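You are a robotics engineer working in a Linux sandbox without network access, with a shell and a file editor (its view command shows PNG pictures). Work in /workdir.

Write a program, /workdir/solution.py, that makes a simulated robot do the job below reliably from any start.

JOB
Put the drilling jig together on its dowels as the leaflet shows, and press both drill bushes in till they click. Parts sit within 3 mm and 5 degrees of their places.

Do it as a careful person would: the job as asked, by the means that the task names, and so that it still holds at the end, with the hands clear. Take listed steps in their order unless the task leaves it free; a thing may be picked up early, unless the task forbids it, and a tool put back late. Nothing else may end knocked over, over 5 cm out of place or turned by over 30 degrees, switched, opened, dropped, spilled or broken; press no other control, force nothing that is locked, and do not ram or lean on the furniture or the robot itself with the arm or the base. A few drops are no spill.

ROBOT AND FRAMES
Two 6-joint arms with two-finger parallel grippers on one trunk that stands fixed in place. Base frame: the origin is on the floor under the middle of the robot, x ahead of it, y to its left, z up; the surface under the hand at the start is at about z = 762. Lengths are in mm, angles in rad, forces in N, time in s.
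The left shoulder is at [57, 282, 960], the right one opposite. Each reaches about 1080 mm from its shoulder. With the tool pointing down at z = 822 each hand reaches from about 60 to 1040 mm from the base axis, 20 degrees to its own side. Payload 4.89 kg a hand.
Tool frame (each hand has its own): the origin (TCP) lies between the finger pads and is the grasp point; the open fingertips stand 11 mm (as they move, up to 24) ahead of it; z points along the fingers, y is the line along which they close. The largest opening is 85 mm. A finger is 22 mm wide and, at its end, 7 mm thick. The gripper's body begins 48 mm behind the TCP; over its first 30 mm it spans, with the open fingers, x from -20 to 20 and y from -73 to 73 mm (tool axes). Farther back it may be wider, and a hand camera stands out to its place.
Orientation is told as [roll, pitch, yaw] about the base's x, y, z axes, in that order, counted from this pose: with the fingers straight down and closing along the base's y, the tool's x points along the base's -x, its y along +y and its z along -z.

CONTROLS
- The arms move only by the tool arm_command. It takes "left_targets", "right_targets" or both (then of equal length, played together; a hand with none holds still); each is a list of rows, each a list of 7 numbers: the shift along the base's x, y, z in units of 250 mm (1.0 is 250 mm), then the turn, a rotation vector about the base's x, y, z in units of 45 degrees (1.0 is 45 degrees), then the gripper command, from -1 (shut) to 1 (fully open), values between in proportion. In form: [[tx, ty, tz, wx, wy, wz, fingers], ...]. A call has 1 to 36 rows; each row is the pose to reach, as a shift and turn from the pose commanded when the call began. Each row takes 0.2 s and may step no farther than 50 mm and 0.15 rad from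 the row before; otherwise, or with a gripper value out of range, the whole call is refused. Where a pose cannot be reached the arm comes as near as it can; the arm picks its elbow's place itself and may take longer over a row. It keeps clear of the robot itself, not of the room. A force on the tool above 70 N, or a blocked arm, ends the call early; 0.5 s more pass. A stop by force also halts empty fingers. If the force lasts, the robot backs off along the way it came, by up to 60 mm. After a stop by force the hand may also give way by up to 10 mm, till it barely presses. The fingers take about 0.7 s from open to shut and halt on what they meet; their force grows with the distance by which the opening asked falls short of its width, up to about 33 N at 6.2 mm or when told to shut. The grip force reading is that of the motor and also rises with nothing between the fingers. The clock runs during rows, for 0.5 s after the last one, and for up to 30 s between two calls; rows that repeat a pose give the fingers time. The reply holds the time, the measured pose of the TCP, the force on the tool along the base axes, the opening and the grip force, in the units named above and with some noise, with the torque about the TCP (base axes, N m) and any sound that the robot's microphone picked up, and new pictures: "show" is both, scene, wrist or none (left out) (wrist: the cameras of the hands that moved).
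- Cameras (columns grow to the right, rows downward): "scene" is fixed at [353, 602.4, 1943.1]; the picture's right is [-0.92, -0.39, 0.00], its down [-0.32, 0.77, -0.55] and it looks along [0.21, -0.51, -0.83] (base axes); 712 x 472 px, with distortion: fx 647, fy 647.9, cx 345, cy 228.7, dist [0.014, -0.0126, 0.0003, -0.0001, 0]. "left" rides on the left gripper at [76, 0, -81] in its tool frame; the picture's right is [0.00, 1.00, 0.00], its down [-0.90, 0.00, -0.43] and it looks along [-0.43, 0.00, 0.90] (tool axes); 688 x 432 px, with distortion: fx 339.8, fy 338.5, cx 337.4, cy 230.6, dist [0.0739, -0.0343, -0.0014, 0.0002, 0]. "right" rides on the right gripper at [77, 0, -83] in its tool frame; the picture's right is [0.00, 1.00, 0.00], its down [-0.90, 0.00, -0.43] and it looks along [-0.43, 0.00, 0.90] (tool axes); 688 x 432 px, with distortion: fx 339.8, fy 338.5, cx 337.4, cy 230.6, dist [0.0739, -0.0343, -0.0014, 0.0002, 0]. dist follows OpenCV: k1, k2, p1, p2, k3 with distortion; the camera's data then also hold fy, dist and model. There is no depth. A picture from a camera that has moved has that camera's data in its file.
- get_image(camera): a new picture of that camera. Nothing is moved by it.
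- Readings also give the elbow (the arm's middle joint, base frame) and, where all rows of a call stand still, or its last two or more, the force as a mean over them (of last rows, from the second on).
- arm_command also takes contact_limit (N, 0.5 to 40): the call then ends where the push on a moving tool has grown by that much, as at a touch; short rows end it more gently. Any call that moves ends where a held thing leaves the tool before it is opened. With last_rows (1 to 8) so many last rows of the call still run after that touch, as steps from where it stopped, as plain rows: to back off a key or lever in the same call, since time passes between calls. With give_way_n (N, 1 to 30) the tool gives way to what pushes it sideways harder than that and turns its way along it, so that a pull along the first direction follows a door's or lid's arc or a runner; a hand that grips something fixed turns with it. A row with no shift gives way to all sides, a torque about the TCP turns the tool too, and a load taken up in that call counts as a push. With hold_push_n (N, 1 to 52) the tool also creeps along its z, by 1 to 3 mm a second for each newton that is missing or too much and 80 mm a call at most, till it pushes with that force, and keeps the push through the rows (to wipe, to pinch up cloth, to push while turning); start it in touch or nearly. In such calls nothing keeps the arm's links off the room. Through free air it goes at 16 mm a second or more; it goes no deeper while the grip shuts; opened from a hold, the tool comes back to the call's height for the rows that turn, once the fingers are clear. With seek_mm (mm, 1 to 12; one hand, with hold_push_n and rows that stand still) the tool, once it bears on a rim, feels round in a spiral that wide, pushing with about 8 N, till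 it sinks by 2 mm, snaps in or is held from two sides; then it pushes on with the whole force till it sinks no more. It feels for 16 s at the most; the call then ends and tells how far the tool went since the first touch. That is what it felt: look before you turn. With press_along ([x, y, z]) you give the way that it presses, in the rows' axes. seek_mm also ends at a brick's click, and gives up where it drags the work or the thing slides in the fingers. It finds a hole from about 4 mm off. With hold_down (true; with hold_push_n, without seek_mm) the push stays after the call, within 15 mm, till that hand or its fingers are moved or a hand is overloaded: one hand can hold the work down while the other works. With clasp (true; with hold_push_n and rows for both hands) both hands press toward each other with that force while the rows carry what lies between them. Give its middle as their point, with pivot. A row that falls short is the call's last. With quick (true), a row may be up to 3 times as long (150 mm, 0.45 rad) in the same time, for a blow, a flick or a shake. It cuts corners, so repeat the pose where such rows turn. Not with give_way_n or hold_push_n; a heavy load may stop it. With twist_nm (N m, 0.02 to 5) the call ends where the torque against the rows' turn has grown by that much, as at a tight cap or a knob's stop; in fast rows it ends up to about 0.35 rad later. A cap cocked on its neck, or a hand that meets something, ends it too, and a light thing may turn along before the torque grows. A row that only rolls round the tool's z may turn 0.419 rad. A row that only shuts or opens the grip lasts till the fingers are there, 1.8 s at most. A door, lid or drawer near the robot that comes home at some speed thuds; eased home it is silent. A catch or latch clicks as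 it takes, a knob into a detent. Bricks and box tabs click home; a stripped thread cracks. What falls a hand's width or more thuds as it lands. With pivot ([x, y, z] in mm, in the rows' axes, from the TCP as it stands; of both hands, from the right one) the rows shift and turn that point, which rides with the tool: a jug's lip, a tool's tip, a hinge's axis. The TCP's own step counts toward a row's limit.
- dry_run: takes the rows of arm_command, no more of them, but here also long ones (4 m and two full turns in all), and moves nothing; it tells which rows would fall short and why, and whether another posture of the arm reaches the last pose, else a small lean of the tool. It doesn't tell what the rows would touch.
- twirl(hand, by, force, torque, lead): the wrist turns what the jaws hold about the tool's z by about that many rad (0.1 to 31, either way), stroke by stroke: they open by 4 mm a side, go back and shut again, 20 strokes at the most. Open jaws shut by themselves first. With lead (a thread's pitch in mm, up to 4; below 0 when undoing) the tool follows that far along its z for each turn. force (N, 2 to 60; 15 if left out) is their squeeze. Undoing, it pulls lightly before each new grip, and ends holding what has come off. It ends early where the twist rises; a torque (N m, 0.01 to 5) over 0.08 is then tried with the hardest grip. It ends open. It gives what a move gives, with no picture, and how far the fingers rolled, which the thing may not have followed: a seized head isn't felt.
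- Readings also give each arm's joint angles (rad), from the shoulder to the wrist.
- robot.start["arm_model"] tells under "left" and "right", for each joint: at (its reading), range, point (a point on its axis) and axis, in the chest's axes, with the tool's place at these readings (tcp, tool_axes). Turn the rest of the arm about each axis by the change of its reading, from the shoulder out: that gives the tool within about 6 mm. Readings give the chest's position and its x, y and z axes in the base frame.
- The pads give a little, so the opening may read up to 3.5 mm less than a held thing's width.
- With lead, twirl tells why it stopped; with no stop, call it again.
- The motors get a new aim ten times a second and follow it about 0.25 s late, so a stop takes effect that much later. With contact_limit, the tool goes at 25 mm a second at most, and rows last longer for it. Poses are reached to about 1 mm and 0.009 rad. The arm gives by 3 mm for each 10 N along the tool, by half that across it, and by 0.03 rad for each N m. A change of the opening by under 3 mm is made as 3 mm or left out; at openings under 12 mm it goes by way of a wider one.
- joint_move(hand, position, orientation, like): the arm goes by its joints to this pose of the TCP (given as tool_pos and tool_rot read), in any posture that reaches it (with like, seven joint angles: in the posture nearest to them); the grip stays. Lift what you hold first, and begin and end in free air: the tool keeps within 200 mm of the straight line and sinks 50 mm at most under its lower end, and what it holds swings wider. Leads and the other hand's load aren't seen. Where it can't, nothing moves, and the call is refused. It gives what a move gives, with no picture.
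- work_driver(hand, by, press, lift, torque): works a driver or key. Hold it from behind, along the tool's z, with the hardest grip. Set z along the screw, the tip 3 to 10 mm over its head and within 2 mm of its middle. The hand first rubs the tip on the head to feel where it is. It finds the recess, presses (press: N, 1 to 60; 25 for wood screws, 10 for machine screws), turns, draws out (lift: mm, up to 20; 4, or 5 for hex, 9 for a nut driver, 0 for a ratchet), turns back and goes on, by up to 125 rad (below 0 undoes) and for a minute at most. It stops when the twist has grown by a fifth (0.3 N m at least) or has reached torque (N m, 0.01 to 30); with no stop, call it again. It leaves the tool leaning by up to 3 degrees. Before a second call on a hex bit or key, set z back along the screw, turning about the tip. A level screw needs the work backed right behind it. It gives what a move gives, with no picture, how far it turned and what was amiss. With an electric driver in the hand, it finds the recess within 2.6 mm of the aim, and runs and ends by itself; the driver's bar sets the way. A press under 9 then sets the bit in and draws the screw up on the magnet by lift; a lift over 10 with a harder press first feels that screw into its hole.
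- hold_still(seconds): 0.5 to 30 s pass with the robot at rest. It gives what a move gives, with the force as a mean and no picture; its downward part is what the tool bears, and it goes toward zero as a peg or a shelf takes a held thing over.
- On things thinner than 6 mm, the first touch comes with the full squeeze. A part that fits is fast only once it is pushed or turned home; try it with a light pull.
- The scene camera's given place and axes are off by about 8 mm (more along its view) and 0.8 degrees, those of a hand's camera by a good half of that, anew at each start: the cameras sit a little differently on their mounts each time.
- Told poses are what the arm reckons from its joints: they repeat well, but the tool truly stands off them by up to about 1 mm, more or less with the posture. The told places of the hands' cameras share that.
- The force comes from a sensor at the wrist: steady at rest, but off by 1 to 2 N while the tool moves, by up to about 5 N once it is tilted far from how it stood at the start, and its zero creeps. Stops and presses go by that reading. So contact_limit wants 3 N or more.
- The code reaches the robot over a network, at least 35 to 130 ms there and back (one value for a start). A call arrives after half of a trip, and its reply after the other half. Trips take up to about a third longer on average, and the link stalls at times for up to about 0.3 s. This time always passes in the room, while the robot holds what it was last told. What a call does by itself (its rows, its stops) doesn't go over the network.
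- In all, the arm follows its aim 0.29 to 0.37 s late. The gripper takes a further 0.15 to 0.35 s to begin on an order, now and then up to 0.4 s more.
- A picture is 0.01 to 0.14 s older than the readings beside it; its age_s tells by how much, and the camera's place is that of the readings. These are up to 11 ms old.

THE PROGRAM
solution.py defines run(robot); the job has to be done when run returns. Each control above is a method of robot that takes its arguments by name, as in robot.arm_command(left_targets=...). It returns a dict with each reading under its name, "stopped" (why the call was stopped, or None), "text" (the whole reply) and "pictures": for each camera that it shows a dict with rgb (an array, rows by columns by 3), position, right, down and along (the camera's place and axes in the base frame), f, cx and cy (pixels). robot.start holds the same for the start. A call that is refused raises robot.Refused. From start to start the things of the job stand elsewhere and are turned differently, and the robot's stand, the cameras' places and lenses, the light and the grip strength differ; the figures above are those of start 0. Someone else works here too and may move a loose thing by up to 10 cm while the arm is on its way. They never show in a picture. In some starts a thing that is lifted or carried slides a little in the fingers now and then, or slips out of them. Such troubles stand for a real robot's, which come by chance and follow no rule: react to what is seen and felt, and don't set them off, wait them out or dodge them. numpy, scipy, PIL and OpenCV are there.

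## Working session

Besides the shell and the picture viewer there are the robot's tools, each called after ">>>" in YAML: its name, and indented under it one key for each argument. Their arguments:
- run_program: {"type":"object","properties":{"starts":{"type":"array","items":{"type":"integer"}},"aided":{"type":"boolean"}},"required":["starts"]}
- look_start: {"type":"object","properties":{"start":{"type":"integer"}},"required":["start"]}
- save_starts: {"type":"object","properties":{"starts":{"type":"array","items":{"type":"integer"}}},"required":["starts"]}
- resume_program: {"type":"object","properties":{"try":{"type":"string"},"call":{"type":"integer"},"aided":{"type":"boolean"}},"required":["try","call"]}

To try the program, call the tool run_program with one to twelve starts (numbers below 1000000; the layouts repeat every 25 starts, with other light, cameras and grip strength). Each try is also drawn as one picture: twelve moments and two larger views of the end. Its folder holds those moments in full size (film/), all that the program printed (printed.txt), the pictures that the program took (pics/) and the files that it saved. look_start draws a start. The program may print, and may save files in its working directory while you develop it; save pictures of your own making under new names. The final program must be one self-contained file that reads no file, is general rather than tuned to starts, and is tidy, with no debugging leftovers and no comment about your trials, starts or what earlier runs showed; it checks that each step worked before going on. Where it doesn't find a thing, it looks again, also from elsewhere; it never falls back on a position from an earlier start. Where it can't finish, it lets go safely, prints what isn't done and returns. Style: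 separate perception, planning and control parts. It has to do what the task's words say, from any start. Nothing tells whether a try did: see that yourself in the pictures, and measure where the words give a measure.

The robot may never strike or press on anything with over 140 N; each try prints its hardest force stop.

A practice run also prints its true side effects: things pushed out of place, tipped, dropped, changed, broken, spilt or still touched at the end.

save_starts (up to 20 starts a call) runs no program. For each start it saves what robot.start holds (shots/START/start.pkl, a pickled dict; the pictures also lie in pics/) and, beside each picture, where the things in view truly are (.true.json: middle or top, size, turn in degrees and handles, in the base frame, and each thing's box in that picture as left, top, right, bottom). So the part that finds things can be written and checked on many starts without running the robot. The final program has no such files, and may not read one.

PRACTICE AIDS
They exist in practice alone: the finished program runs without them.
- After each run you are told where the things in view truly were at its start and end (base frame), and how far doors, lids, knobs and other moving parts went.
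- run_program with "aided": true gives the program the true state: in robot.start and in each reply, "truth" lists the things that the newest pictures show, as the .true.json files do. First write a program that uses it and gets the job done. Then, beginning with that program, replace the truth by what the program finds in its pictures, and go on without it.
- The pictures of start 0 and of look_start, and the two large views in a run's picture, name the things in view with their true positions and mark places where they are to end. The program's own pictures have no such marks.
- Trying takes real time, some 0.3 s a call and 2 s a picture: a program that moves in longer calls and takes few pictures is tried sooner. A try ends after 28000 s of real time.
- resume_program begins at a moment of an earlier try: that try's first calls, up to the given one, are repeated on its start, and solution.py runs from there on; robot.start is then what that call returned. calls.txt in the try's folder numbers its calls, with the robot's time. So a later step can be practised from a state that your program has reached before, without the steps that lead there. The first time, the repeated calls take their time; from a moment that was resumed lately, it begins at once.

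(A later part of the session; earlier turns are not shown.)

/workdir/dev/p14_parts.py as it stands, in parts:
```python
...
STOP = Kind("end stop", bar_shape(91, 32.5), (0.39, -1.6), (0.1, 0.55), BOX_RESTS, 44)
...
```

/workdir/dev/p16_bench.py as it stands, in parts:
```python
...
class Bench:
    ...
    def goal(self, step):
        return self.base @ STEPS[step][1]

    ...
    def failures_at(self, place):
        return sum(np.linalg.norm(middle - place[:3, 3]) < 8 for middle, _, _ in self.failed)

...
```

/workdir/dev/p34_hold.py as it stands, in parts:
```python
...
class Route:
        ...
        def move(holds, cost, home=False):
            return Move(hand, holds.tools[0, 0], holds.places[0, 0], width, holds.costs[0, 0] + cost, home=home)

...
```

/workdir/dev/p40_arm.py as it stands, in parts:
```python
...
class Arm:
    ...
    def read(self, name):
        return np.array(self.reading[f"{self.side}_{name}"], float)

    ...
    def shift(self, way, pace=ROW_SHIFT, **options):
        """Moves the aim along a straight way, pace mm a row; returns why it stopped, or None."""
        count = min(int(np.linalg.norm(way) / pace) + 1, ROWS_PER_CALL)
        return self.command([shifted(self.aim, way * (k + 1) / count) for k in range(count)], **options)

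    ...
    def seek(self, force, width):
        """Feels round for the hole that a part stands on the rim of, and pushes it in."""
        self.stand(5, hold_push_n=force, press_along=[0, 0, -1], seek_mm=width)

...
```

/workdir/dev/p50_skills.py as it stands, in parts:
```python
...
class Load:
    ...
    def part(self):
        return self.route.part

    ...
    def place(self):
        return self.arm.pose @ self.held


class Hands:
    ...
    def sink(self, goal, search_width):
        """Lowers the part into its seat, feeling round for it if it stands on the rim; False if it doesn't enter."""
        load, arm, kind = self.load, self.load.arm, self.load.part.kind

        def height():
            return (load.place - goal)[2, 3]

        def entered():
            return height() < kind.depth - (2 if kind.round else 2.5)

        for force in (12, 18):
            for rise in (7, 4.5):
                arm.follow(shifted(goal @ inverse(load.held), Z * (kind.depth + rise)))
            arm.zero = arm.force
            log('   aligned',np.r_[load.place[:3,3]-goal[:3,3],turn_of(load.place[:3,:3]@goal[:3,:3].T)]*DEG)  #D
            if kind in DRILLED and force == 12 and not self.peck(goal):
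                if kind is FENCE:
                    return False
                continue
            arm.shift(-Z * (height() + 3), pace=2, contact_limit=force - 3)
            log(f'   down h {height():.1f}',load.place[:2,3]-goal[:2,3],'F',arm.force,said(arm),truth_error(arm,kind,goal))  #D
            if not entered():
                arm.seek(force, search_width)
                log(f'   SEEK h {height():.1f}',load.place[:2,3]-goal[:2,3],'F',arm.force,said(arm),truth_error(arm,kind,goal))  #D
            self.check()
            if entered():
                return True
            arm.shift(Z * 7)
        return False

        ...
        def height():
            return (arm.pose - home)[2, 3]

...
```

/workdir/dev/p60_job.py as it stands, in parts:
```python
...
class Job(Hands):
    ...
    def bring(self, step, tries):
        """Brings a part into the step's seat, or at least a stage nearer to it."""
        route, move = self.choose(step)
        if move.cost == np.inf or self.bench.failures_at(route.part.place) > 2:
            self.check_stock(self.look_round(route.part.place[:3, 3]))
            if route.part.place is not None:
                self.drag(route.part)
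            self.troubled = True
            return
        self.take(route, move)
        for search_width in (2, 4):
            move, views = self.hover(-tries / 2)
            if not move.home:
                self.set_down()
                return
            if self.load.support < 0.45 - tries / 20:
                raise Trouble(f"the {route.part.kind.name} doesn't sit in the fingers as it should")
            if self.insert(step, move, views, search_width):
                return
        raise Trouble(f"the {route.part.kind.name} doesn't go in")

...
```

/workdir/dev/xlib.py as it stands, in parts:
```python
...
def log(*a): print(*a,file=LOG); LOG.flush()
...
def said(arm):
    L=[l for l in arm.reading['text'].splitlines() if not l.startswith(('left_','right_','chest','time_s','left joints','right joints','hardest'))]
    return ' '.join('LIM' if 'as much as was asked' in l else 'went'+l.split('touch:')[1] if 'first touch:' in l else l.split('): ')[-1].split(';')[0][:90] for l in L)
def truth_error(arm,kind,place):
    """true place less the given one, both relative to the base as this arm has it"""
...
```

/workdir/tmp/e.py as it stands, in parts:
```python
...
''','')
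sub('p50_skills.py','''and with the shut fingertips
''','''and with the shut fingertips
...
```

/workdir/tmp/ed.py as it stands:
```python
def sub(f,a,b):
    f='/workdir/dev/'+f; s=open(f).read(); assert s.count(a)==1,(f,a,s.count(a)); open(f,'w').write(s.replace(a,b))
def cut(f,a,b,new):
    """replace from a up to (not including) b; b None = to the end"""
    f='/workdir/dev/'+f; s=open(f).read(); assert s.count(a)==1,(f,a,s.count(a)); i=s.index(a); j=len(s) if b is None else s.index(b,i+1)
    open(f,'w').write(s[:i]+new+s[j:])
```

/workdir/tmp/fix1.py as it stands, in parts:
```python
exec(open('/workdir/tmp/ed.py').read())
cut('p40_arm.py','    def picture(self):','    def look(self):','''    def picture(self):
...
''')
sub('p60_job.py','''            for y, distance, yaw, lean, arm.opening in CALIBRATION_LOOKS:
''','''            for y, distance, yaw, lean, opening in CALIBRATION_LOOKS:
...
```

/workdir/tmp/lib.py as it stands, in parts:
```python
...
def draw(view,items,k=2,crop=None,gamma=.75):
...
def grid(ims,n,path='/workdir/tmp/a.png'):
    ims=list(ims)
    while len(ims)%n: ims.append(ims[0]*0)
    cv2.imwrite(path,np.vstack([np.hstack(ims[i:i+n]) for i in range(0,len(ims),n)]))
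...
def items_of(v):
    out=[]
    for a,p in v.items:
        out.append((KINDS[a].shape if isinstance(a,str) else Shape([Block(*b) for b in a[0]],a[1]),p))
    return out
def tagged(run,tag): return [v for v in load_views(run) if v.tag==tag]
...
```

```bash
cd /workdir; grep -n -A42 "^STEP 10 try 0" runs/023_start87/log.txt | cut -c1-220; echo; grep -A14 "^STEP 11 try 0" runs/023_start28/log.txt | cut -c1-220;  grep -A24 "^STEP 11 try 0" runs/023_start78/log.txt | cut -c1-220
```

```text
182:STEP 10 try 0 t 623 call 323
183-  stock end stop 0.89 0.88 [83.0  2.0 -9.0]
184-  drag end stop right [35.0  0.0  0.0] TRUE[ 0.4  0.0 -0.4] T0
185-   dragged [-4.8 -0.2  6.5]  TRUE[33.4  1.0 -0.4] T0
186-STEP 10 try 1 t 660 call 334
187-   jig sup 0.77 n 1347 [-0.0  0.1  0.2  0.0  0.0 -0.1]
188-  spot end stop 0.9 [116.0   3.0  -9.0] [-0.0 -0.0  1.0]
189-  take end stop right lean 0 skew 0 w 26 cost 0.5 sup 0.89 merit 0.57 [-0.3 -0.1  0.2  0.0  0.1  0.0] at [116.0   3.0  -9.0] TRUE[0.6 0.0 0.3] T0
190-   gap 26.0 F [-0.0 -0.6  0.0] off [-0.0  0.4 -0.4 -0.1  0.0  0.1]
191-   held sup 0.93 n 204 [ 0.0  0.0  2.9 -0.4] TRUE[-0.2 -0.4  0.7] T0  home True lean 0
192-   held sup 0.92 n 204 [-0.1  0.0  0.2 -0.1] TRUE[-0.0 -0.7  1.0] T0  home True lean 0
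193-   jig sup 0.83 n 698 [ 0.0  0.2 -0.2 -0.0 -0.0  0.1]
194-   aligned [ 0.1 -0.2 48.6  0.3 -0.1  0.3]
195-   peck 0 0 0 [ 0.2 -0.5 39.6] [0.1 0.3 1.1]
196-   down h 29.7 [ 0.6 -0.4] F [-0.5 -1.2  0.8] LIM TRUE[-0.2  0.0 30.0] T0
197-      push [  0.0   0.0 -29.7] [-0.1 -0.8  2.3]
198-      push [ -0.1  -0.1 -29.6] [ 0.3 -0.3  6.5]
199-      push [ -0.2  -0.2 -29.4] [ 0.3 -0.1 12.1]
200-      push [ -0.4  -0.6 -27.9] [ 2.7  1.4 15.0]
201-      push [ -0.4  -0.7 -27.5] [ 1.8  1.1 18.5]
202-      push [ -0.3  -0.5 -27.4] [ 2.0  2.9 21.4]
203-   more h 27.5 [ 1.2 -0.0] F [-0.8 -0.5  0.5]  TRUE[ 0.8  0.0 29.0] T4
204-   press 8 h 28.7 [0.1 0.3] F [-0.0 -0.4  0.7] LIM TRUE[ 1.0  0.0 28.0] T5
205-      push [ -0.1  -0.3 -28.4] [0.4 0.2 1.2]
206-      push [ -0.1  -0.4 -28.3] [-0.4  0.0  5.5]
207-      push [ -0.1  -0.3 -28.1] [ 0.6  1.8 10.9]
208-      push [ -0.1  -0.4 -28.0] [-0.2  1.6 16.1]
209-      push [ -0.3  -0.6 -27.9] [-0.9  1.3 21.1]
210-      push [ -0.4  -0.8 -27.7] [-0.7  2.1 24.5]
211-      push [ -0.4  -0.8 -27.6] [ 0.8  2.4 29.2]
212-      push [ -0.3  -0.9 -27.4] [ 1.0  3.7 34.4]
213-      push [ -0.6  -1.1 -27.3] [ 0.7  3.7 39.1]
214-      push [ -0.7  -1.1 -27.1] [ 1.5  5.5 44.3]
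215-      push [ -0.9  -1.3 -26.9] [ 1.0  5.6 49.4]
216-      push [ -0.8  -1.4 -26.5] [ 3.9  6.7 52.9]
217-      push [ -0.9  -1.5 -26.4] [ 3.9  7.1 55.7]
218-   press 55 h 27.7 [1.7 1.8] TRUE[ 2.0  2.0 26.0] T8
219-TROUBLE the end stop isn't home
220-STEP 10 try 2 t 738 call 385
221-   jig sup 0.56 n 1511 [-0.3 -0.3 -0.1 -0.0  0.0 -0.2]
222-  stock drill bush 0.69 0.65 [-84.0  33.0 -13.0]
223-  spot end stop 0.82 [  0.0 124.0  15.0] [0.0 0.0 1.0]
224-   press 8 h -0.2 [-0.2  0.0] F [-0.5 -0.4  0.7] LIM TRUE[1.0 1.0 0.0] T0

STEP 11 try 0 t 682 call 349
  take bush bridge right lean 12 skew -0.2 w 58 cost 3.2 sup 0.89 merit 0.90 [-0.0 -0.1 -0.1 -0.0 -0.1  0.1] at [-101.0 -129.0  -19.0] TRUE[-0.3  0.1  0.4] T0
   gap 0.0 F [-1.0 -0.8  0.2] off [ 0.4  2.6 -8.4 -0.8 -0.3  0.1]
TROUBLE the fingers didn't close on the bush bridge as they should
STEP 11 try 1 t 709 call 357
   jig sup 0.79 n 762 [16.9  1.5 -0.0  0.0 -0.0  2.2]
  stock drill bush 0.72 0.74 [ -14.0 -221.0  -14.0]
  stock drill bush 0.64 0.65 [-161.0 -207.0  -26.0]
  spot bush bridge 0.88 [ -69.0 -128.0  -13.0] [-0.2 -0.0  1.0]
  take bush bridge right lean 23 skew 0.2 w 58 cost 2.9 sup 0.93 merit 0.86 [-0.4 -0.4 -0.2  0.6  0.1  0.1] at [ -69.0 -128.0  -13.0] TRUE[ 0.1 -1.4 -0.3] T12
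   gap 59.2 F [-0.5 -1.2 -1.3] off [-0.0  0.2 -0.1  0.2  0.1 -0.1]
   held sup 0.32 n 326 [-0.0 -0.1  0.3 -0.0] TRUE[-0.9 -0.7  0.1] T12  home True lean 0
TROUBLE the bush bridge doesn't sit in the fingers as it should
STEP 11 try 2 t 749 call 373
   held sup 0.33 n 326 [ 0.0 -0.1  0.0 -0.3] TRUE[ 0.7 -1.4  0.6] T11  home False lean 0
STEP 11 try 0 t 711 call 350
  take bush bridge right lean 12 skew -0.2 w 58 cost 3.1 sup 0.86 merit 0.89 [ 0.1  0.0  0.0  0.0 -0.1  0.0] at [-102.0 -129.0  -18.0] TRUE[ 0.1 -0.1  0.1] T0
   gap 36.8 F [-14.6   0.3  10.8] off [ 0.5 -2.5 -4.9  0.1  0.2  1.1]
TROUBLE the fingers didn't close on the bush bridge as they should
STEP 11 try 1 t 737 call 358
   jig sup 0.82 n 882 [ 4.0  0.8  0.1 -0.0 -0.0  0.4]
  stock bush bridge 0.26 0.31 [ -95.0 -128.0  -18.0]
  stock drill bush 0.79 0.81 [ -34.0 -221.0  -14.0]
  stock drill bush 0.68 0.69 [-161.0 -207.0  -26.0]
  spot bush bridge 0.93 [ -90.0 -128.0  -18.0] [-0.0 -0.0  1.0]
  take bush bridge right lean 19 skew 0.2 w 58 cost 4.5 sup 0.90 merit 0.54 [ 0.5 -0.2 -0.2  0.3 -0.1  0.0] at [ -90.0 -128.0  -18.0] TRUE[-1.8  1.0  0.3] T0
   gap 59.2 F [0.3 0.3 0.9] off [-0.2  0.3 -0.3  0.2 -0.0  0.0]
TROUBLE the bush bridge slipped out of the fingers
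STEP 11 try 2 t 767 call 371
   jig sup 0.79 n 918 [ 0.3 -0.1 -0.1 -0.0 -0.0  0.1]
  stock drill bush 0.75 0.76 [ -34.0 -221.0  -13.0]
  stock drill bush 0.59 0.6 [-161.0 -207.0  -26.0]
  spot bush bridge 0.86 [ -81.0 -142.0  -12.0] [-0.2  0.0  1.0]
  take bush bridge right lean 12 skew 0 w 58 cost 1.6 sup 0.90 merit 0.72 [ 0.0 -0.1  0.2 -0.0 -0.1 -0.0] at [ -81.0 -142.0  -12.0] TRUE[-1.2  0.8 -0.0] T12
   gap 58.0 F [-0.1  0.8  0.6] off [ 0.2  0.3 -0.1  0.2  0.2 -0.2]
   held sup 0.74 n 218 [-0.2 -0.0 -0.1 -0.5] TRUE[0.5 0.5 0.4] T0  home True lean 0
   jig sup 0.77 n 796 [-0.2 -0.3 -0.1  0.0  0.0 -0.0]
   aligned [-0.1  0.0 18.2  0.2 -0.0 -0.2]
   peck 0 0 0 [-0.1  0.3  9.2] [ 0.1  0.3 -0.3]
   down h -0.1 [0.6 0.3] F [-0.9 -0.3  2.8]  TRUE[ 0.3 -0.1  0.0] T0
```

```bash
cd /workdir; cat dev/p12_kit.py dev/p14_parts.py; cat tmp/lib.py
```

```text
# ======================================================================================
# The kit and the gripper
# ======================================================================================
# The jig's frame lies in the middle of the base's top face, y along it toward the end stop.

BASE_SIZE = (110.0, 290.0, 24.0)
BOARD_LEVEL, BENCH_LEVEL = -24.0, -36.0
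BENCH_HEIGHT = 762.0  # above the floor
HOLES = np.array([[32.5, -90, 0], [32.5, 70, 0], [32.5, 124, 0], [-32.5, 10, 0], [-32.5, 70, 0], [-32.5, 124, 0]])
POCKETS = np.array([[0, -85.0, 0], [0, 70.0, 0]])
BASE = Shape(
    [box((0, 0, -12), BASE_SIZE)],
    np.vstack([round_edge(hole, 10.1, 1, HOLLOW) for hole in HOLES]
              + [rectangle_edges(pocket, (34.8, 60.8), HOLLOW, 5) for pocket in POCKETS]
              + [rectangle_edges((0, 0, 0), BASE_SIZE[:2], OUTLINE, 8)]))

DOWEL_SLOTS = np.array([[x, y, 6.0] for y in (196, 238, 280) for x in (-55, 0)])  # the middles of parts in the racks
BUSH_SLOTS = np.array([[-70, y, -11.0] for y in (-215, -275)])

# What the board carries: itself, the base, the dowel rack, the bush rack and the corner brackets.
ON_BOARD = [box_between((-115, -310, BENCH_LEVEL), (185, 310, BOARD_LEVEL)), *BASE.blocks,
            box_between((-70, 181, BOARD_LEVEL), (15, 295, -4)),
            box_between((-88, -295, BOARD_LEVEL), (-52, -195, -10)),
            *(box_between((x * inner, y * near, BOARD_LEVEL), (x * 69, y * 159, -14))
              for x in (1, -1) for y in (1, -1) for inner, near in ((55, 117), (27, 145)))]
# What stands round it: the leaflet, the switch box, the stand of drill bits and the wall.
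ROUND_BOARD = [Block(pose((277, 0, 97), turn(Y * rad(15))), np.array([40, 212, 150])),
               box_between((238, 248, BENCH_LEVEL), (330, 535, 85)),
               box_between((105, 385, BENCH_LEVEL), (165, 535, 95)),
               box_between((375, -700, BENCH_LEVEL), (450, 700, 900))]
SEARCHED = np.array([[-380.0, -520.0], [300.0, 520.0]])  # the corners of the area in which parts are looked for

OPEN, SHUT = 85.0, 0.0
PAD_LENGTH, PAD_WIDTH, PAD_THICKNESS, TIP_RADIUS = 37.5, 22.0, 7.3, 5.0
# The palm, the gripper's body with the wrist, the box on its back and the camera, in the tool's frame.
HAND_BODY = [box_between((-20, -38, -90), (20, 38, -48)), cylinder((0, 0, -160), 80, 160),
             box_between((-58, -20, -132), (-38, 20, -84)),
             Block(pose((82, 0, -94), turn(-Y * rad(25.5))), np.full(3, 14.0))]


def tip_ahead(gap):
    """How far the fingertips stand ahead of the TCP; they swing forward as they close."""
    return np.sqrt(57.5**2 - (gap / 2 - 5.7) ** 2) - 33.0


def finger_blocks(gap):
    """Both fingers in the tool's frame: the two pads, the two plates behind them, then the links."""
    tip, fingers = tip_ahead(gap), []
    for side in (1, -1):
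        def across(y):
            return side * (gap / 2 + y)

        blocks = [box_between((-11, across(0), tip - PAD_LENGTH), (11, across(PAD_THICKNESS), tip)),
                  box_between((-8, across(7), tip - 36), (8, across(14), tip - 5)),
                  box_between((-14, across(2), tip - 52), (14, across(20), tip - 31))]
        for root, end, width in (((0, side * 13, -77), (0, across(7.5), tip - 44.5), 39),
                                 ((0, side * (56 + gap / 11), -66 - gap / 4), (0, across(25.5), tip - 51), 30)):
            way = np.subtract(end, root)
            place = pose(np.add(end, root) / 2, frame(way, X))
            blocks.append(Block(place, np.array([width / 2, 6.5, np.linalg.norm(way) / 2 + 6])))
        fingers.append(blocks)
    return [block for pair in zip(*fingers) for block in pair]


def finger_edges(gap):
    """The edges of the finger pads that the hand's own camera sees sharply."""
    tip, half, rows = tip_ahead(gap), PAD_WIDTH / 2, []
    corner = TIP_RADIUS * (1 - np.sqrt(0.5))
    for side in (1, -1):
        inner, outer = side * gap / 2, side * (gap / 2 + PAD_THICKNESS)
        ends = [((half - corner, inner, tip - corner), (half - corner, outer, tip - corner)),
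                ((half, inner + side, tip - PAD_LENGTH), (half, outer, tip - PAD_LENGTH))]
        if gap > 30:
            ends += [((-half, inner, tip - PAD_LENGTH), (-half, inner, tip - TIP_RADIUS)),
                     ((-half + TIP_RADIUS, inner, tip), (half - TIP_RADIUS, inner, tip))]
        rows += [straight_edge(np.array(a), np.array(b), (X, X), OUTLINE, 1.5) for a, b in ends]
    return np.vstack(rows)




def drilled(size, holes, spacing):
    """A box with holes (x, y, diameter) through it along its z."""
    rims = [round_edge(np.array([x, y, face * size[2] / 2]), diameter, face, HOLLOW)
            for x, y, diameter in holes for face in (1, -1)]
    return Shape([box((0, 0, 0), size)], np.vstack([box_edges(size, spacing)] + rims))


def bar_shape(length, hole):
    return drilled((length, 26, 30), [(hole, 0, 10.4), (-hole, 0, 10.4)], 3 + length / 80)


def bridge_shape():
    shape = drilled((91, 58, 12), [(32.5, 0, 10.4), (-32.5, 0, 10.4), (0, 16, 16), (0, -16, 16)], 3.5)
    off_corner = (np.abs(shape.edges[:, 0]) < 41) | (np.abs(shape.edges[:, 1]) < 24.5)
    return Shape(shape.blocks, shape.edges[off_corner])


def dowel_shape():
    rims = [round_edge(Z * height * face, diameter, face, OUTLINE, 14) for face in (1, -1) for height, diameter in ((28.3, 10), (30, 7))]
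    for rim, normal in zip(rims, itertools.cycle((slice(6, 9), slice(9, 12)))):
        rim[:, normal] = unit(rim[:, 6:9] + rim[:, 9:12])  # both rims border on the chamfer
    return Shape([cylinder((0, 0, 0), 10, 60)], np.vstack(rims))


def bush_shape():
    rims = [round_edge(Z * 10.5, 20.9, 1, OUTLINE, 28), round_edge(Z * 0.7, 21.6, -1, OUTLINE, 24),
            round_edge(Z * -10.2, 15.2, -1, OUTLINE, 24)]
    bores = [round_edge(Z * 10.0 * face, 10, face, HOLLOW, 14) for face in (1, -1)]
    return Shape([cylinder((0, 0, 5.5), 22, 10), cylinder((0, 0, -5), 16, 11)], np.vstack(rims + bores))


@dataclass(eq=False)
class Kind:
    """A kind of part. Its frame lies in its middle, with z up as it sits in the jig and x along it."""

    name: str
    shape: Shape
    colour: tuple = ()    # log(red / green) and log(blue / green), less those of the board
    variance: tuple = ()  # how far that colour may be off, in the same terms
    rests: tuple = ()     # the turns that bring it into each way that it can lie on a flat top
    depth: float = 0.0    # how far it sinks from its first touch with the jig till it is home
    reversible: bool = True

    @property
    def round(self):
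        return self.shape.blocks[0].round

    def skin(self):
        return np.vstack([block.skin(6) for block in self.shape.blocks])

    def core(self):
        """A few points spread through its inside."""
        corners = np.array([[1, 1, 1], [1, -1, -1], [-1, 1, -1], [-1, -1, 1], [0.4, -1, 1], [-0.4, 1, 1], [0, 0, -1]])
        return np.vstack([carry(block.place, corners * block.half * (0.55 if self.round else 0.75))
                          for block in self.shape.blocks])

    def radius(self):
        return np.linalg.norm(self.skin, axis=1).max()

    def symmetries(self):
        """The turns that leave it the same."""
        spins = np.linspace(0, 2 * np.pi, 24 if self.round else 2, endpoint=False)
        flips = (0, np.pi) if self.reversible else (0,)
        return np.array([pose(rotation=turn(X * flip) @ turn(Z * spin)) for flip in flips for spin in spins])


UPRIGHT, UPSIDE_DOWN, ON_SIDE, ON_END = np.eye(3), turn(Y * np.pi), turn(X * np.pi / 2), turn(Y * np.pi / 2)
BOX_RESTS = (UPRIGHT, ON_SIDE, ON_END)
PAD = Kind("backing pad", drilled((60, 34, 20), [], 3), (0.45, -0.29), (0.05, 0.09), BOX_RESTS, 8)
DOWEL = Kind("dowel", dowel_shape(), (0.42, -0.32), (0.1, 0.16), (UPRIGHT, ON_END), 16)
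FENCE = Kind("long fence", bar_shape(240, 80), (0.64, -0.47), (0.07, 0.2), BOX_RESTS, 44)
GUIDE = Kind("short guide", bar_shape(140, 30), (-0.3, 0.67), (0.3, 0.2), BOX_RESTS, 44)
STOP = Kind("end stop", bar_shape(91, 32.5), (0.39, -1.6), (0.1, 0.55), BOX_RESTS, 44)
BRIDGE = Kind("bush bridge", bridge_shape(), (1.45, -0.35), (0.4, 0.35), BOX_RESTS, 14)
BUSH = Kind("drill bush", bush_shape(), (0.21, 0.03), (0.11, 0.15), (UPRIGHT, UPSIDE_DOWN, ON_END, turn(Y * rad(75))),
            11, reversible=False)
DRILLED = [FENCE, GUIDE, STOP, BRIDGE]  # the kinds that go onto dowels
PARTS = [*DRILLED, PAD, PAD, BUSH, BUSH, *[DOWEL] * 6]

# The leaflet's steps, in its order: the kind of part and its place in the jig's frame.
LENGTHWISE = turn(Z * np.pi / 2)
STEPS = [*((PAD, pose(pocket + 2 * Z, LENGTHWISE)) for pocket in POCKETS),
         *((DOWEL, pose(hole + 14 * Z)) for hole in HOLES),
         (FENCE, pose((32.5, -10, 15), LENGTHWISE)), (GUIDE, pose((-32.5, 40, 15), LENGTHWISE)),
         (STOP, pose((0, 124, 15))), (BRIDGE, pose((0, 70, 36))),
         (BUSH, pose((0, 86, 41.5))), (BUSH, pose((0, 54, 41.5)))]


def nearest_equal(kind, place, near):
    """Of the poses that put a part of the kind into the same place, the one that is turned least from another."""
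    equal = place @ kind.symmetries
    return equal[(equal[:, :3, :3] * near[:3, :3]).sum((1, 2)).argmax()]
import glob,pickle,sys,time
for _f in sorted(glob.glob('/workdir/dev/p[0-8]*.py')): exec(compile(open(_f).read(),_f,'exec'))
np.set_printoptions(precision=3,suppress=True,linewidth=170)
def draw(view,items,k=2,crop=None,gamma=.75):
    im=(255*np.clip(view.rgb[:,:,::-1]/255.,0,1)**gamma).astype(np.uint8)
    im=cv2.resize(im,None,fx=k,fy=k,interpolation=cv2.INTER_CUBIC)
    for it in items:
        sh,pl=it[:2]; col=it[2] if len(it)>2 else (0,255,0)
        P=carry(pl,sh.seen_from(carry(inverse(pl),view.eye))[0]) if hasattr(sh,'edges') else carry(pl,sh)
        for u in view.project(P): cv2.circle(im,tuple(((u+.5)*k).astype(int)),1 if k>2 or col[2] else 0,col,-1)
    if crop is not None:
        c=(view.project(np.array(crop[0],float))*k).astype(int); r=crop[1]*k
        im=cv2.copyMakeBorder(im,2000,2000,2000,2000,0); c+=2000
        im=im[c[1]-r:c[1]+r,c[0]-r:c[0]+r]
    return np.ascontiguousarray(im[::-1,::-1])
def grid(ims,n,path='/workdir/tmp/a.png'):
    ims=list(ims)
    while len(ims)%n: ims.append(ims[0]*0)
    cv2.imwrite(path,np.vstack([np.hstack(ims[i:i+n]) for i in range(0,len(ims),n)]))
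def old_views(run,file,calrun):
    out=[]
    for s in pickle.load(open(f'/workdir/runs/{run}/{file}','rb')):
        if isinstance(s,tuple):
            pic=s[0]; side='right' if len(out)<11 else 'left'; gap=85.2
        else: pic,side,gap=s['pic'],s['side'],s['gap']
        m,G,b,M=pickle.load(open(f'/workdir/tmp/mount_{calrun}_{side}.pkl','rb'))
        v=View(pic,inverse(G)@m,told_place(pic)@inverse(M)@G,gap); v.base=b; out.append(v)
    return out
def ortho(v,z,xr,yr,k=4,step=10):
    xs=np.arange(xr[1],xr[0],-1/k); ys=np.arange(yr[1],yr[0],-1/k)
    P=np.stack(np.broadcast_arrays(xs[:,None],ys[None],z),-1)
    im=sample(v.rgb,v.project(carry(v.base,P)))
    im=np.ascontiguousarray((255*(im[:,:,::-1]/255.)**.75).astype(np.uint8))
    for x in range(-400,400,step):
        for y in range(-500,500,step):
            cv2.circle(im,(int((yr[1]-y)*k),int((xr[1]-x)*k)),2 if x%50==0 and y%50==0 else 1,(255,0,0) if x%50==0 and y%50==0 else (0,0,0),-1)
    return im
def all_pickles(path):
    out=[]; f=open(path,'rb')
    while True:
        try: x=pickle.load(f)
        except Exception: return out
        out+=x if isinstance(x,list) else [x]
def load_views(run):
    out=[]
    for s in all_pickles(f'/workdir/runs/{run}/views.pkl'):
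        v=View.__new__(View)
        if 'rgb' in s:
            r=s.pop('rgb'); r=r.astype(np.float32)/(256 if r.dtype==np.uint16 else 1); s['raw']=r+(r-cv2.GaussianBlur(r,(0,0),.7))*1.3
        v.__dict__.update(s); v.size=np.array(v.raw.shape[1::-1]); v.eye=v.place[:3,3]
        v.fingers=[] if v.gap is None else [b.moved(v.tool) for b in finger_blocks(v.gap)]; out.append(v)
    return out
import json
def start_of(s): return pickle.load(open(f'/workdir/shots/{s%25}/start.pkl','rb'))
def truth_of(s):
    seen={}
    for c in ('scene','left','right'):
        for x in json.load(open(f'/workdir/shots/{s%25}/pics/000_{c}.true.json'))['things']: seen[(x['name'],tuple(x['centre']))]=x
    dw=np.array([x['centre'] for x in seen.values() if 'dowel' in x['name']])
    return np.array([dw[:,0].max(),dw[:,1].max()-280,798]),list(seen.values())
KINDS={k.name:k for k in (PAD,DOWEL,FENCE,GUIDE,STOP,BRIDGE,BUSH)}; KINDS['long dowel']=DOWEL
def true_pose(x,o):
    k=KINDS[x['name']]; c=np.array(x['centre'])-o; yaw=rad(x['yaw']); t=x['tilt']
    if k is BRIDGE: yaw+=np.pi/2
    R=turn(Z*yaw)
    if k.round: R=R@turn(Y*rad(t))
    elif t==90: R=R@ON_SIDE
    elif t:
        n=unit((c-np.clip(c,(-115,-310,-99),(185,310,99))))
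        R=turn(np.cross(Z,n)*rad(t))@R
    return k,pose(c,R)
def true_parts(s):
    o,L=truth_of(s); return [true_pose(x,o)+(x['tilt'],) for x in L if x['name'] in KINDS]
DS=[50,51,53,54,55,57,60,63,65,69,72,73]
def survey_views(s):
    V=load_views(f'007_start{s}')
    for k in (0,8):
        for v in V[k:k+8]: v.cast=(0,0)
        c=colour_cast(V[k:k+4])
        for v in V[k:k+8]: v.cast=c; v.__dict__.pop('colours',None)
    return V
def pose_err(k,a,b):
    if k.round:
        d=a[:3,2]@b[:3,2]; ang=np.degrees(np.arccos(np.clip(abs(d) if k.reversible else d,-1,1)))
    else: ang=min(np.degrees(np.linalg.norm(offset(a@S,b)[3:])) for S in k.symmetries)
    return np.linalg.norm(a[:3,3]-b[:3,3]),ang
def items_of(v):
    out=[]
    for a,p in v.items:
        out.append((KINDS[a].shape if isinstance(a,str) else Shape([Block(*b) for b in a[0]],a[1]),p))
    return out
def tagged(run,tag): return [v for v in load_views(run) if v.tag==tag]
def plot(series,w=1200,h=170,step=.5):
    im=np.full((h,w,3),255,np.uint8); S=np.array(series); lo,hi=S.min()-.1,S.max()+.1
    Y_=lambda v:int((hi-v)/(hi-lo)*(h-1))
    for g in np.arange(np.ceil(lo/step)*step,hi,step): cv2.line(im,(0,Y_(g)),(w,Y_(g)),(215,215,215) if abs(g)>1e-6 else (90,90,90),1)
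    for s,c in zip(S,((200,0,0),(0,0,220),(0,150,0))):
        p=np.array([(int(i*(w-1)/(len(s)-1)),Y_(v)) for i,v in enumerate(s)]); cv2.polylines(im,[p],False,c,1,cv2.LINE_AA)
        for q in p: cv2.circle(im,tuple(q),2,c,-1)
    im[-2:]=0; return im
```

```bash
cd /workdir/tmp; cat > t30.py <<'EOF'
exec(open('/workdir/tmp/lib.py').read())
ims=[]
for run in ('023_start28','023_start78'):
    V=[v for v in tagged(run,'take') if v.items[0][0]=='bush bridge']
    for v in V[:3]:
        ims.append(draw(v,items_of(v),k=1))
grid(ims,3)
EOF
python t30.py
```

```text
(no output)
```

View /workdir/tmp/a.png

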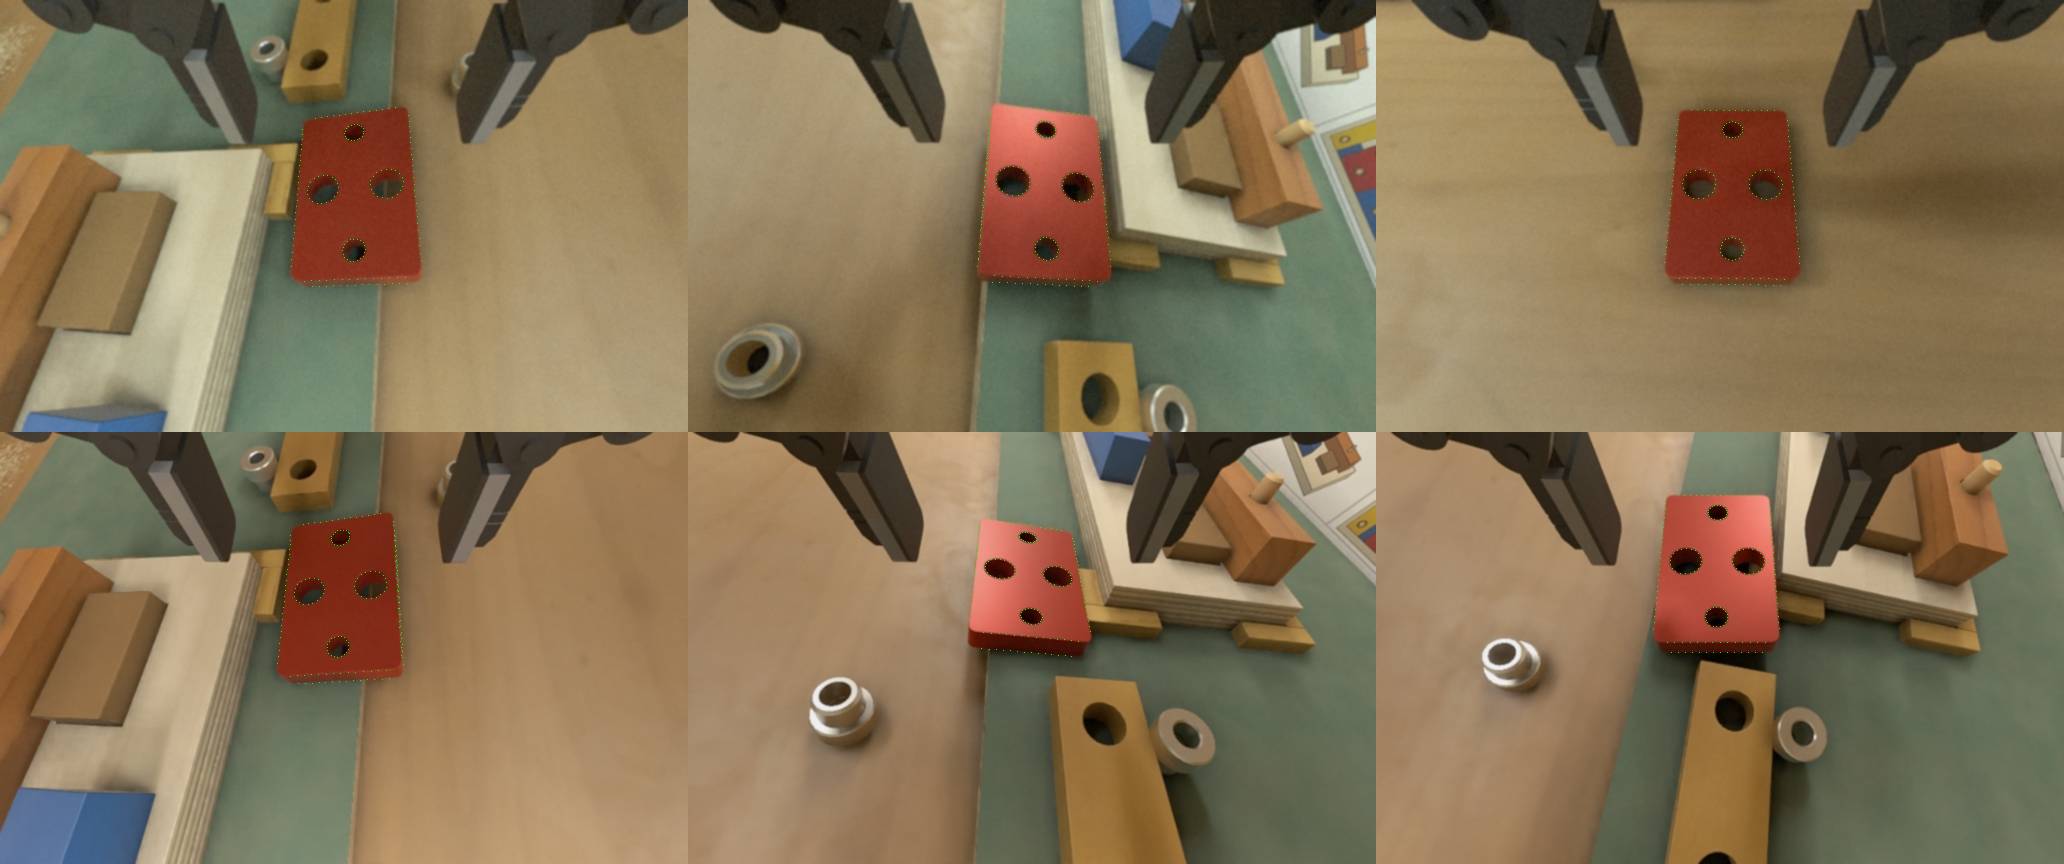

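```bash
cd /workdir; grep -A3 -E "skew -?0\.[0-9]" runs/01[3-6]*/log.txt runs/023*/log.txt | grep -E "take|gap|held|TROUBLE" | sed -E 's/runs\/([0-9]+)_start([0-9]+)\/log.txt./\1 \2/' | sed -E 's/merit.*TRUE/TRUE/' | cut -c1-150; cat tmp/sim.py | head -60
```

```text
015 43  take long fence right lean 32 skew 0.2 w 26 cost 4.4 sup 0.87 TRUE[-0.5 -0.3  0.4] T0
015 43   gap 26.0 F [1.7 1.1 1.3] off [ 0.1 -0.3 -0.7 -0.0  0.0  0.1]
015 43   held sup 0.57 n 170 [ 0.4  0.0 -2.2  0.3] TRUE[-0.6 -1.0  0.1] T0  home True lean 30
015 43   held sup 0.59 n 170 [ 0.1 -0.0 -0.0  0.1] TRUE[-0.2 -0.5  1.0] T0  home True lean 30
015 43  take end stop left lean 12 skew 0.2 w 26 cost 2.6 sup 0.87 TRUE[-0.3  0.7  0.1] T0
015 43   gap 26.0 F [1.1 1.8 1.8] off [ 0.3  0.1 -0.3 -0.0 -0.2 -0.1]
015 43   held sup 0.91 n 204 [-0.6  0.1 -2.3 -0.3] TRUE[-0.5  0.1  0.7] T1  home True lean 0
016 27  take long fence left lean 19 skew -0.2 w 26 cost 3.1 sup 0.83 TRUE[ 0.2 -0.0  0.1] T0
016 27   gap 26.0 F [-2.8  0.7  1.0] off [ 0.1  0.3 -1.5 -0.0  0.1  0.0]
016 27   held sup 0.67 n 142 [-0.1 -0.0 -2.4  0.1] TRUE[ 0.2  0.4 -0.0] T1  home True lean 15
016 27   held sup 0.68 n 142 [-0.0 -0.0 -0.1  0.0] TRUE[0.2 0.2 0.4] T0  home True lean 15
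016 28  take backing pad right lean 12 skew -0.2 w 60 cost 4.4 sup 0.45 TRUE[-2.0 -0.7 -0.5] T19
016 28   gap 62.0 F [-0.5 -0.5  0.3] off [ 0.0 -0.4 -0.4  0.0 -0.2  0.1]
016 28   held sup 0.25 n 188 [ 0.1  0.0 -0.1  0.3] TRUE[-0.9 -2.1 -0.1] T10  home True lean 30
016 35  take long fence left lean 12 skew -0.2 w 26 cost 2.8 sup 0.89 TRUE[-0.0  0.7 -0.1] T0
016 35   gap 25.9 F [0.4 0.7 2.0] off [-0.5  0.3 -0.7  0.1 -0.1  0.1]
016 35   held sup 0.76 n 104 [-0.0  0.0 -1.6  0.3] TRUE[0.2 0.6 1.5] T0  home True lean 0
016 38  take long fence right lean 28 skew 0.4 w 26 cost 5.5 sup 0.85 TRUE[0.2 0.5 0.4] T0
016 38   gap 25.8 F [-1.3 -0.9 10.0] off [-1.7 -2.7 -5.9  0.4 -0.2 -0.0]
016 38   held sup 0.70 n 208 [-2.3  0.2 -3.2  0.9] TRUE[0.5 0.6 0.3] T2  home True lean 15
016 38   held sup 0.72 n 212 [-0.4  0.0  0.0  0.2] TRUE[ 0.9 -0.4  0.2] T1  home True lean 16
016 47  take long fence left lean 19 skew -0.2 w 26 cost 3.1 sup 0.87 TRUE[0.2 1.1 0.1] T0
016 47   gap 26.1 F [-1.0 -0.9  2.5] off [-0.2 -0.2 -1.6 -0.2 -0.2  0.3]
016 47   held sup 0.64 n 128 [-0.4  0.1 -2.1  0.8] TRUE[-0.0  0.6  1.7] T0  home True lean 15
016 47   held sup 0.67 n 128 [-0.2 -0.1 -0.4 -0.4] TRUE[0.9 1.0 0.6] T1  home True lean 16
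016 48  take long fence right lean 19 skew 0.2 w 26 cost 3.3 sup 0.84 TRUE[ 0.2 -0.3  0.4] T0
016 48   gap 26.0 F [ 0.8 -0.4  2.8] off [-0.1 -0.1 -0.5 -0.4 -0.0 -0.2]
016 48   held sup 0.63 n 126 [-0.6 -0.1 -1.5  0.9] TRUE[-0.2 -0.3  0.5] T1  home True lean 15
016 48   held sup 0.63 n 124 [-0.2  0.0 -0.3 -0.2] TRUE[ 0.3 -0.2  0.3] T1  home True lean 16
023 28  take backing pad right lean 14 skew -0.2 w 60 cost 4.3 sup 0.43 TRUE[-0.8 -0.3 -0.6] T19
023 28   gap 62.0 F [-0.5 -0.6  0.4] off [ 0.2  0.0  0.2 -0.2  0.0  0.0]
023 28   held sup 0.25 n 188 [-0.0 -0.0  0.3 -0.1] TRUE[ 0.6 -0.7  0.4] T9  home True lean 30
023 28TROUBLE the backing pad doesn't sit in the fingers as it should
023 28  take bush bridge right lean 12 skew -0.2 w 58 cost 3.2 sup 0.89 TRUE[-0.3  0.1  0.4] T0
023 28   gap 0.0 F [-1.0 -0.8  0.2] off [ 0.4  2.6 -8.4 -0.8 -0.3  0.1]
023 28TROUBLE the fingers didn't close on the bush bridge as they should
023 28  take bush bridge right lean 23 skew 0.2 w 58 cost 2.9 sup 0.93 TRUE[ 0.1 -1.4 -0.3] T12
023 28   gap 59.2 F [-0.5 -1.2 -1.3] off [-0.0  0.2 -0.1  0.2  0.1 -0.1]
023 28   held sup 0.32 n 326 [-0.0 -0.1  0.3 -0.0] TRUE[-0.9 -0.7  0.1] T12  home True lean 0
023 28TROUBLE the bush bridge doesn't sit in the fingers as it should
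023 78  take backing pad right lean 14 skew -0.2 w 60 cost 4.3 sup 0.46 TRUE[-0.4 -0.4 -0.7] T19
023 78   gap 62.0 F [ 0.1 -0.4  1.2] off [-0.3 -0.4  0.2 -0.0 -0.2 -0.1]
023 78   held sup 0.25 n 188 [ 0.1 -0.0 -0.6 -0.6] TRUE[ 0.4 -1.0 -0.3] T10  home True lean 30
023 78TROUBLE the backing pad doesn't sit in the fingers as it should
023 78  take bush bridge right lean 12 skew -0.2 w 58 cost 3.1 sup 0.86 TRUE[ 0.1 -0.1  0.1] T0
023 78   gap 36.8 F [-14.6   0.3  10.8] off [ 0.5 -2.5 -4.9  0.1  0.2  1.1]
023 78TROUBLE the fingers didn't close on the bush bridge as they should
023 78  take bush bridge right lean 19 skew 0.2 w 58 cost 4.5 sup 0.90 TRUE[-1.8  1.0  0.3] T0
023 78   gap 59.2 F [0.3 0.3 0.9] off [-0.2  0.3 -0.3  0.2 -0.0  0.0]
023 78TROUBLE the bush bridge slipped out of the fingers
023 81  take bush bridge right lean 20 skew 0.2 w 58 cost 3.1 sup 0.86 TRUE[0.3 0.4 0.1] T22
023 81   gap 59.7 F [ 2.3 -0.4  1.0] off [ 0.3  0.1 -0.4  0.2  0.1  0.0]
023 81   held sup 0.20 n 340 [ 0.0  0.0 -0.1 -0.1] TRUE[ 0.5  0.8 -0.0] T11  home True lean 15
023 81TROUBLE the bush bridge doesn't sit in the fingers as it should
023 88  take long fence right lean 28 skew 0.4 w 26 cost 5.6 sup 0.86 TRUE[-0.8 -0.9  0.2] T0
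023 88   gap 27.5 F [-3.2 -2.3 11.2] off [-1.8 -2.5 -6.3  0.0 -0.2 -0.6]
023 88   held sup 0.66 n 196 [-0.7 -0.1 -1.4  0.3] TRUE[-0.8  0.8  0.6] T3  home True lean 15
# planning-only simulation: python tmp/sim.py START...   (perception is stubbed by the truth)
exec(open('/workdir/tmp/lib.py').read()); exec(open('/workdir/tmp/fake.py').read())
import os
VERB=os.environ.get('V'); DEG=np.array([1,1,1,57.3,57.3,57.3]); OUT=[]
def log(*a):
    s=' '.join(map(str,a))
    if VERB: print(s)
    w=s.split()
    if w[0]=='STEP': OUT.append('|'+w[1] if w[3]=='0' else '+')
    if w[0]=='take': OUT.append(w[w.index('lean')-1][0]+w[w.index('lean')+1]+('k' if w[w.index('skew')+1]!='0' else ''))
    if w[0]=='held': OUT.append(('>' if w[-3]=='True' else 's')+w[-1])
    if w[0] in('TROUBLE','HEMMED','GAVE'): OUT.append('<'+s[:70]+'>')
def keep(*a,**k): pass
def snapshot(*a): pass
def said(a): return ''
def truth_error(*a): return ''
G={}
class Stub:
    def __init__(s,tool): s.tool=tool
Arm.look=lambda s:Stub(s.pose)
sighting=lambda views,kind,place,*a,**k:Sighting(place,1,1)
fit_held=lambda views,kind,held,*a:Fit(held,1,1,100)
Hands.find_jig=lambda s,v:0
Hands.fit_in_jig=lambda s,v,p,near:Fit(near,1,1,100)
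def _search(s,e):
    for p,q in zip(s.bench.parts,G['last']):
        if p.place is None: p.place=q
Job.search=_search; Job.inspect=lambda s:None
def _gap(s):
    j=G['job']
    if s.opening==SHUT and G.get('width') and (j.load is None or j.load.arm is s): return G['width']
    return s.opening
Arm.gap=property(_gap)
_take,_let,_cmd,_sd,_ins,_pr=Hands.take,Hands.let_go,Arm.command,Hands.set_down,Hands.insert,Hands.press
def take(s,route,move): G['last']=[p.place for p in s.bench.parts]; G['width']=move.width; _take(s,route,move)
def let(s,a,w): G['width']=None; _let(s,a,w)
def floored(f,floor):
    def g(s,*a):
        G['floor']=floor(s,*a)
        try: return f(s,*a)
        finally: G['floor']=None
    return g
def fl_sd(s):
    T=s.bench.terrain(); L=s.load; return lambda tool:T.room((tool@L.held)[None],L.part.kind.skin,0)[0]
def fl_ins(s,step,*a):
    L=s.load; return lambda tool:(tool@L.held)[2,3]-s.bench.goal(step)[2,3]
def fl_pr(s,arm,part,step,c):
    top=s.bench.goal(step)[2,3]+part.kind.skin[:,2].max(); return lambda tool:carry(tool,hand_points(0)[0])[:,2].min()-top
def cmd(s,targets,**o):
    targets=np.array(targets); J=s.kinematics.joints(targets)
    if s.kinematics.slack(J).min()<-0.02: OUT.append(f'!reach{s.kinematics.slack(J).min():.2f}')
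    f=G.get('floor')
    if f and 'contact_limit' in o and f(targets[-1])<0:
        k=next(i for i,t in enumerate(targets) if f(t)<0); targets=np.r_[targets[:k],[shifted(targets[k],-Z*f(targets[k]))]]
        _cmd(s,targets,**o); return 'touch'
    if f and f(targets[-1])<-.1 and G['job'].load is None: s.clicks+=1; targets[:,2,3]=np.maximum(targets[:,2,3],s.aim[2,3])
    return _cmd(s,targets,**o)
Hands.take,Hands.let_go,Arm.command=take,let,cmd
Hands.set_down,Hands.insert,Hands.press=floored(_sd,fl_sd),floored(_ins,fl_ins),floored(_pr,fl_pr)
def drag(s,part):
```

```bash
cd /workdir; cat > tmp/fix2.py <<'EOF'
exec(open('/workdir/tmp/ed.py').read())
sub('p60_job.py','''        if move.cost == np.inf or self.bench.failures_at(route.part.place) > 2:
''','''        level = np.abs(route.part.place[2, :3]).max() > 0.99
        awkward = level and move.skew and move.width > 40 and tries < 4  # tipped fingers don't square up so wide a part
        if move.cost == np.inf or awkward or self.bench.failures_at(route.part.place) > 2:
''')
sub('p50_skills.py','''            if not entered():
                arm.seek(force, search_width)
''','''            if kind is STOP and entered() and height() > 20:  # it has caught on the end of the fence or of the guide
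                arm.shift(3 * Z + 1.8 * self.bench.base[:3, 1])
                arm.shift(-Z * (height() + 3), pace=2, contact_limit=force - 3)
                log(f'   again h {height():.1f}',load.place[:2,3]-goal[:2,3],'F',arm.force,said(arm),truth_error(arm,kind,goal))  #D
            if not entered():
                arm.seek(force, search_width)
''')
EOF
python tmp/fix2.py; cat tmp/resume.py; python tmp/resume.py 023_start28 11 0
```

```text
# resume.py RUN STEP TRY [more] : builds solution.py that goes on from that snapshot
import sys,pickle,base64,os,cv2
run,step,tries=sys.argv[1],int(sys.argv[2]),int(sys.argv[3])
S=pickle.loads(pickle.load(open(f'/workdir/runs/{run}/snaps.pkl','rb'))[step,tries]); S['more']=len(sys.argv)>4
f=open(f'/workdir/runs/{run}/views.pkl','rb'); V=pickle.load(f); V=V[:8] if isinstance(V,list) else [V]+[pickle.load(f) for _ in range(7)]
S['views']=[dict({k:x for k,x in v.items() if k!='rgb'},raw=cv2.imencode('.jpg',v.get('raw',v.get('rgb')),[1,90])[1].ravel()) for v in V] if all(v['tag']=='survey' for v in V) else []
open('/workdir/tmp/res.py','w').write(f"RESUME='{base64.b64encode(pickle.dumps(S)).decode()}'\n")
open('/workdir/tmp/res.py','a').write(open(os.environ['X']).read() if 'X' in os.environ else ''); os.system('/workdir/build.sh dev /workdir/tmp/res.py'); print('call',S['call'])
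2371 solution.py
call 349
```

>>> resume_program:
  try: "023_start28"
  call: 349
  aided: true

```text
start 28: the program ran to its end; ended at 809 s after 58 calls; force stops 0; side effects: none; picture: runs/024_start28/film.png
truly, at the start (base frame, mm): backing pad middle [1012.0, -411.0, 780.0], turned -118.0 degrees; backing pad middle [819.0, -314.0, 784.0], turned 95.0 degrees; long dowel middle [760.0, 160.0, 804.0], turned -90.0 degrees; long dowel middle [760.0, 118.0, 804.0], turned -90.0 degrees; long dowel middle [760.0, 76.0, 804.0], turned -90.0 degrees; long dowel middle [815.0, 160.0, 804.0], turned -90.0 degrees; long dowel middle [815.0, 118.0, 804.0], turned -90.0 degrees; long dowel middle [815.0, 76.0, 804.0], turned -90.0 degrees; long fence middle [940.0, -306.0, 789.0], turned 96.0 degrees; short guide middle [957.0, 55.0, 789.0], turned -107.0 degrees; end stop middle [687.0, -35.0, 786.0], turned 131.0 degrees; bush bridge middle [713.0, -249.0, 780.0], turned 5.0 degrees; drill bush middle [653.0, -327.0, 772.0], turned -51.0 degrees; drill bush middle [774.0, -341.0, 784.0], turned 95.0 degrees; jig base middle [815.0, -120.0, 786.0], turned -90.0 degrees
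truly, at the end (base frame, mm): backing pad middle [815.0, -50.0, 800.0], turned -90.0 degrees; backing pad middle [815.0, -205.0, 800.0], turned -90.0 degrees; long dowel middle [848.0, 4.0, 812.0], turned -90.0 degrees; long dowel middle [848.0, -50.0, 812.0], turned -148.0 degrees; long dowel middle [848.0, -210.0, 812.0], turned -149.0 degrees; long dowel middle [783.0, -110.0, 812.0], turned -33.0 degrees; long dowel middle [783.0, -50.0, 812.0], turned -33.0 degrees; long dowel middle [783.0, 4.0, 812.0], turned -91.0 degrees; long fence middle [848.0, -130.0, 813.0], turned -90.0 degrees; short guide middle [783.0, -81.0, 813.0], turned -89.0 degrees; end stop middle [815.0, 4.0, 813.0], turned -179.0 degrees; bush bridge middle [815.0, -50.0, 834.0], turned -90.0 degrees; drill bush middle [653.0, -327.0, 772.0], turned -51.0 degrees; drill bush middle [774.0, -341.0, 784.0], turned 95.0 degrees; jig base middle [815.0, -120.0, 786.0], turned -90.0 degrees; drilling jig board middle [850.0, -120.0, 778.0], turned -90.0 degrees
truly, parts that move: extraction switch turns from 0 (shut) to 90 (open) degrees: 0 at the start, 0 to 0 on the way, 0 at the end; drill power switch turns from 0 (shut) to 90 (open) degrees: 0 at the start, 0 to 0 on the way, 0 at the end
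```

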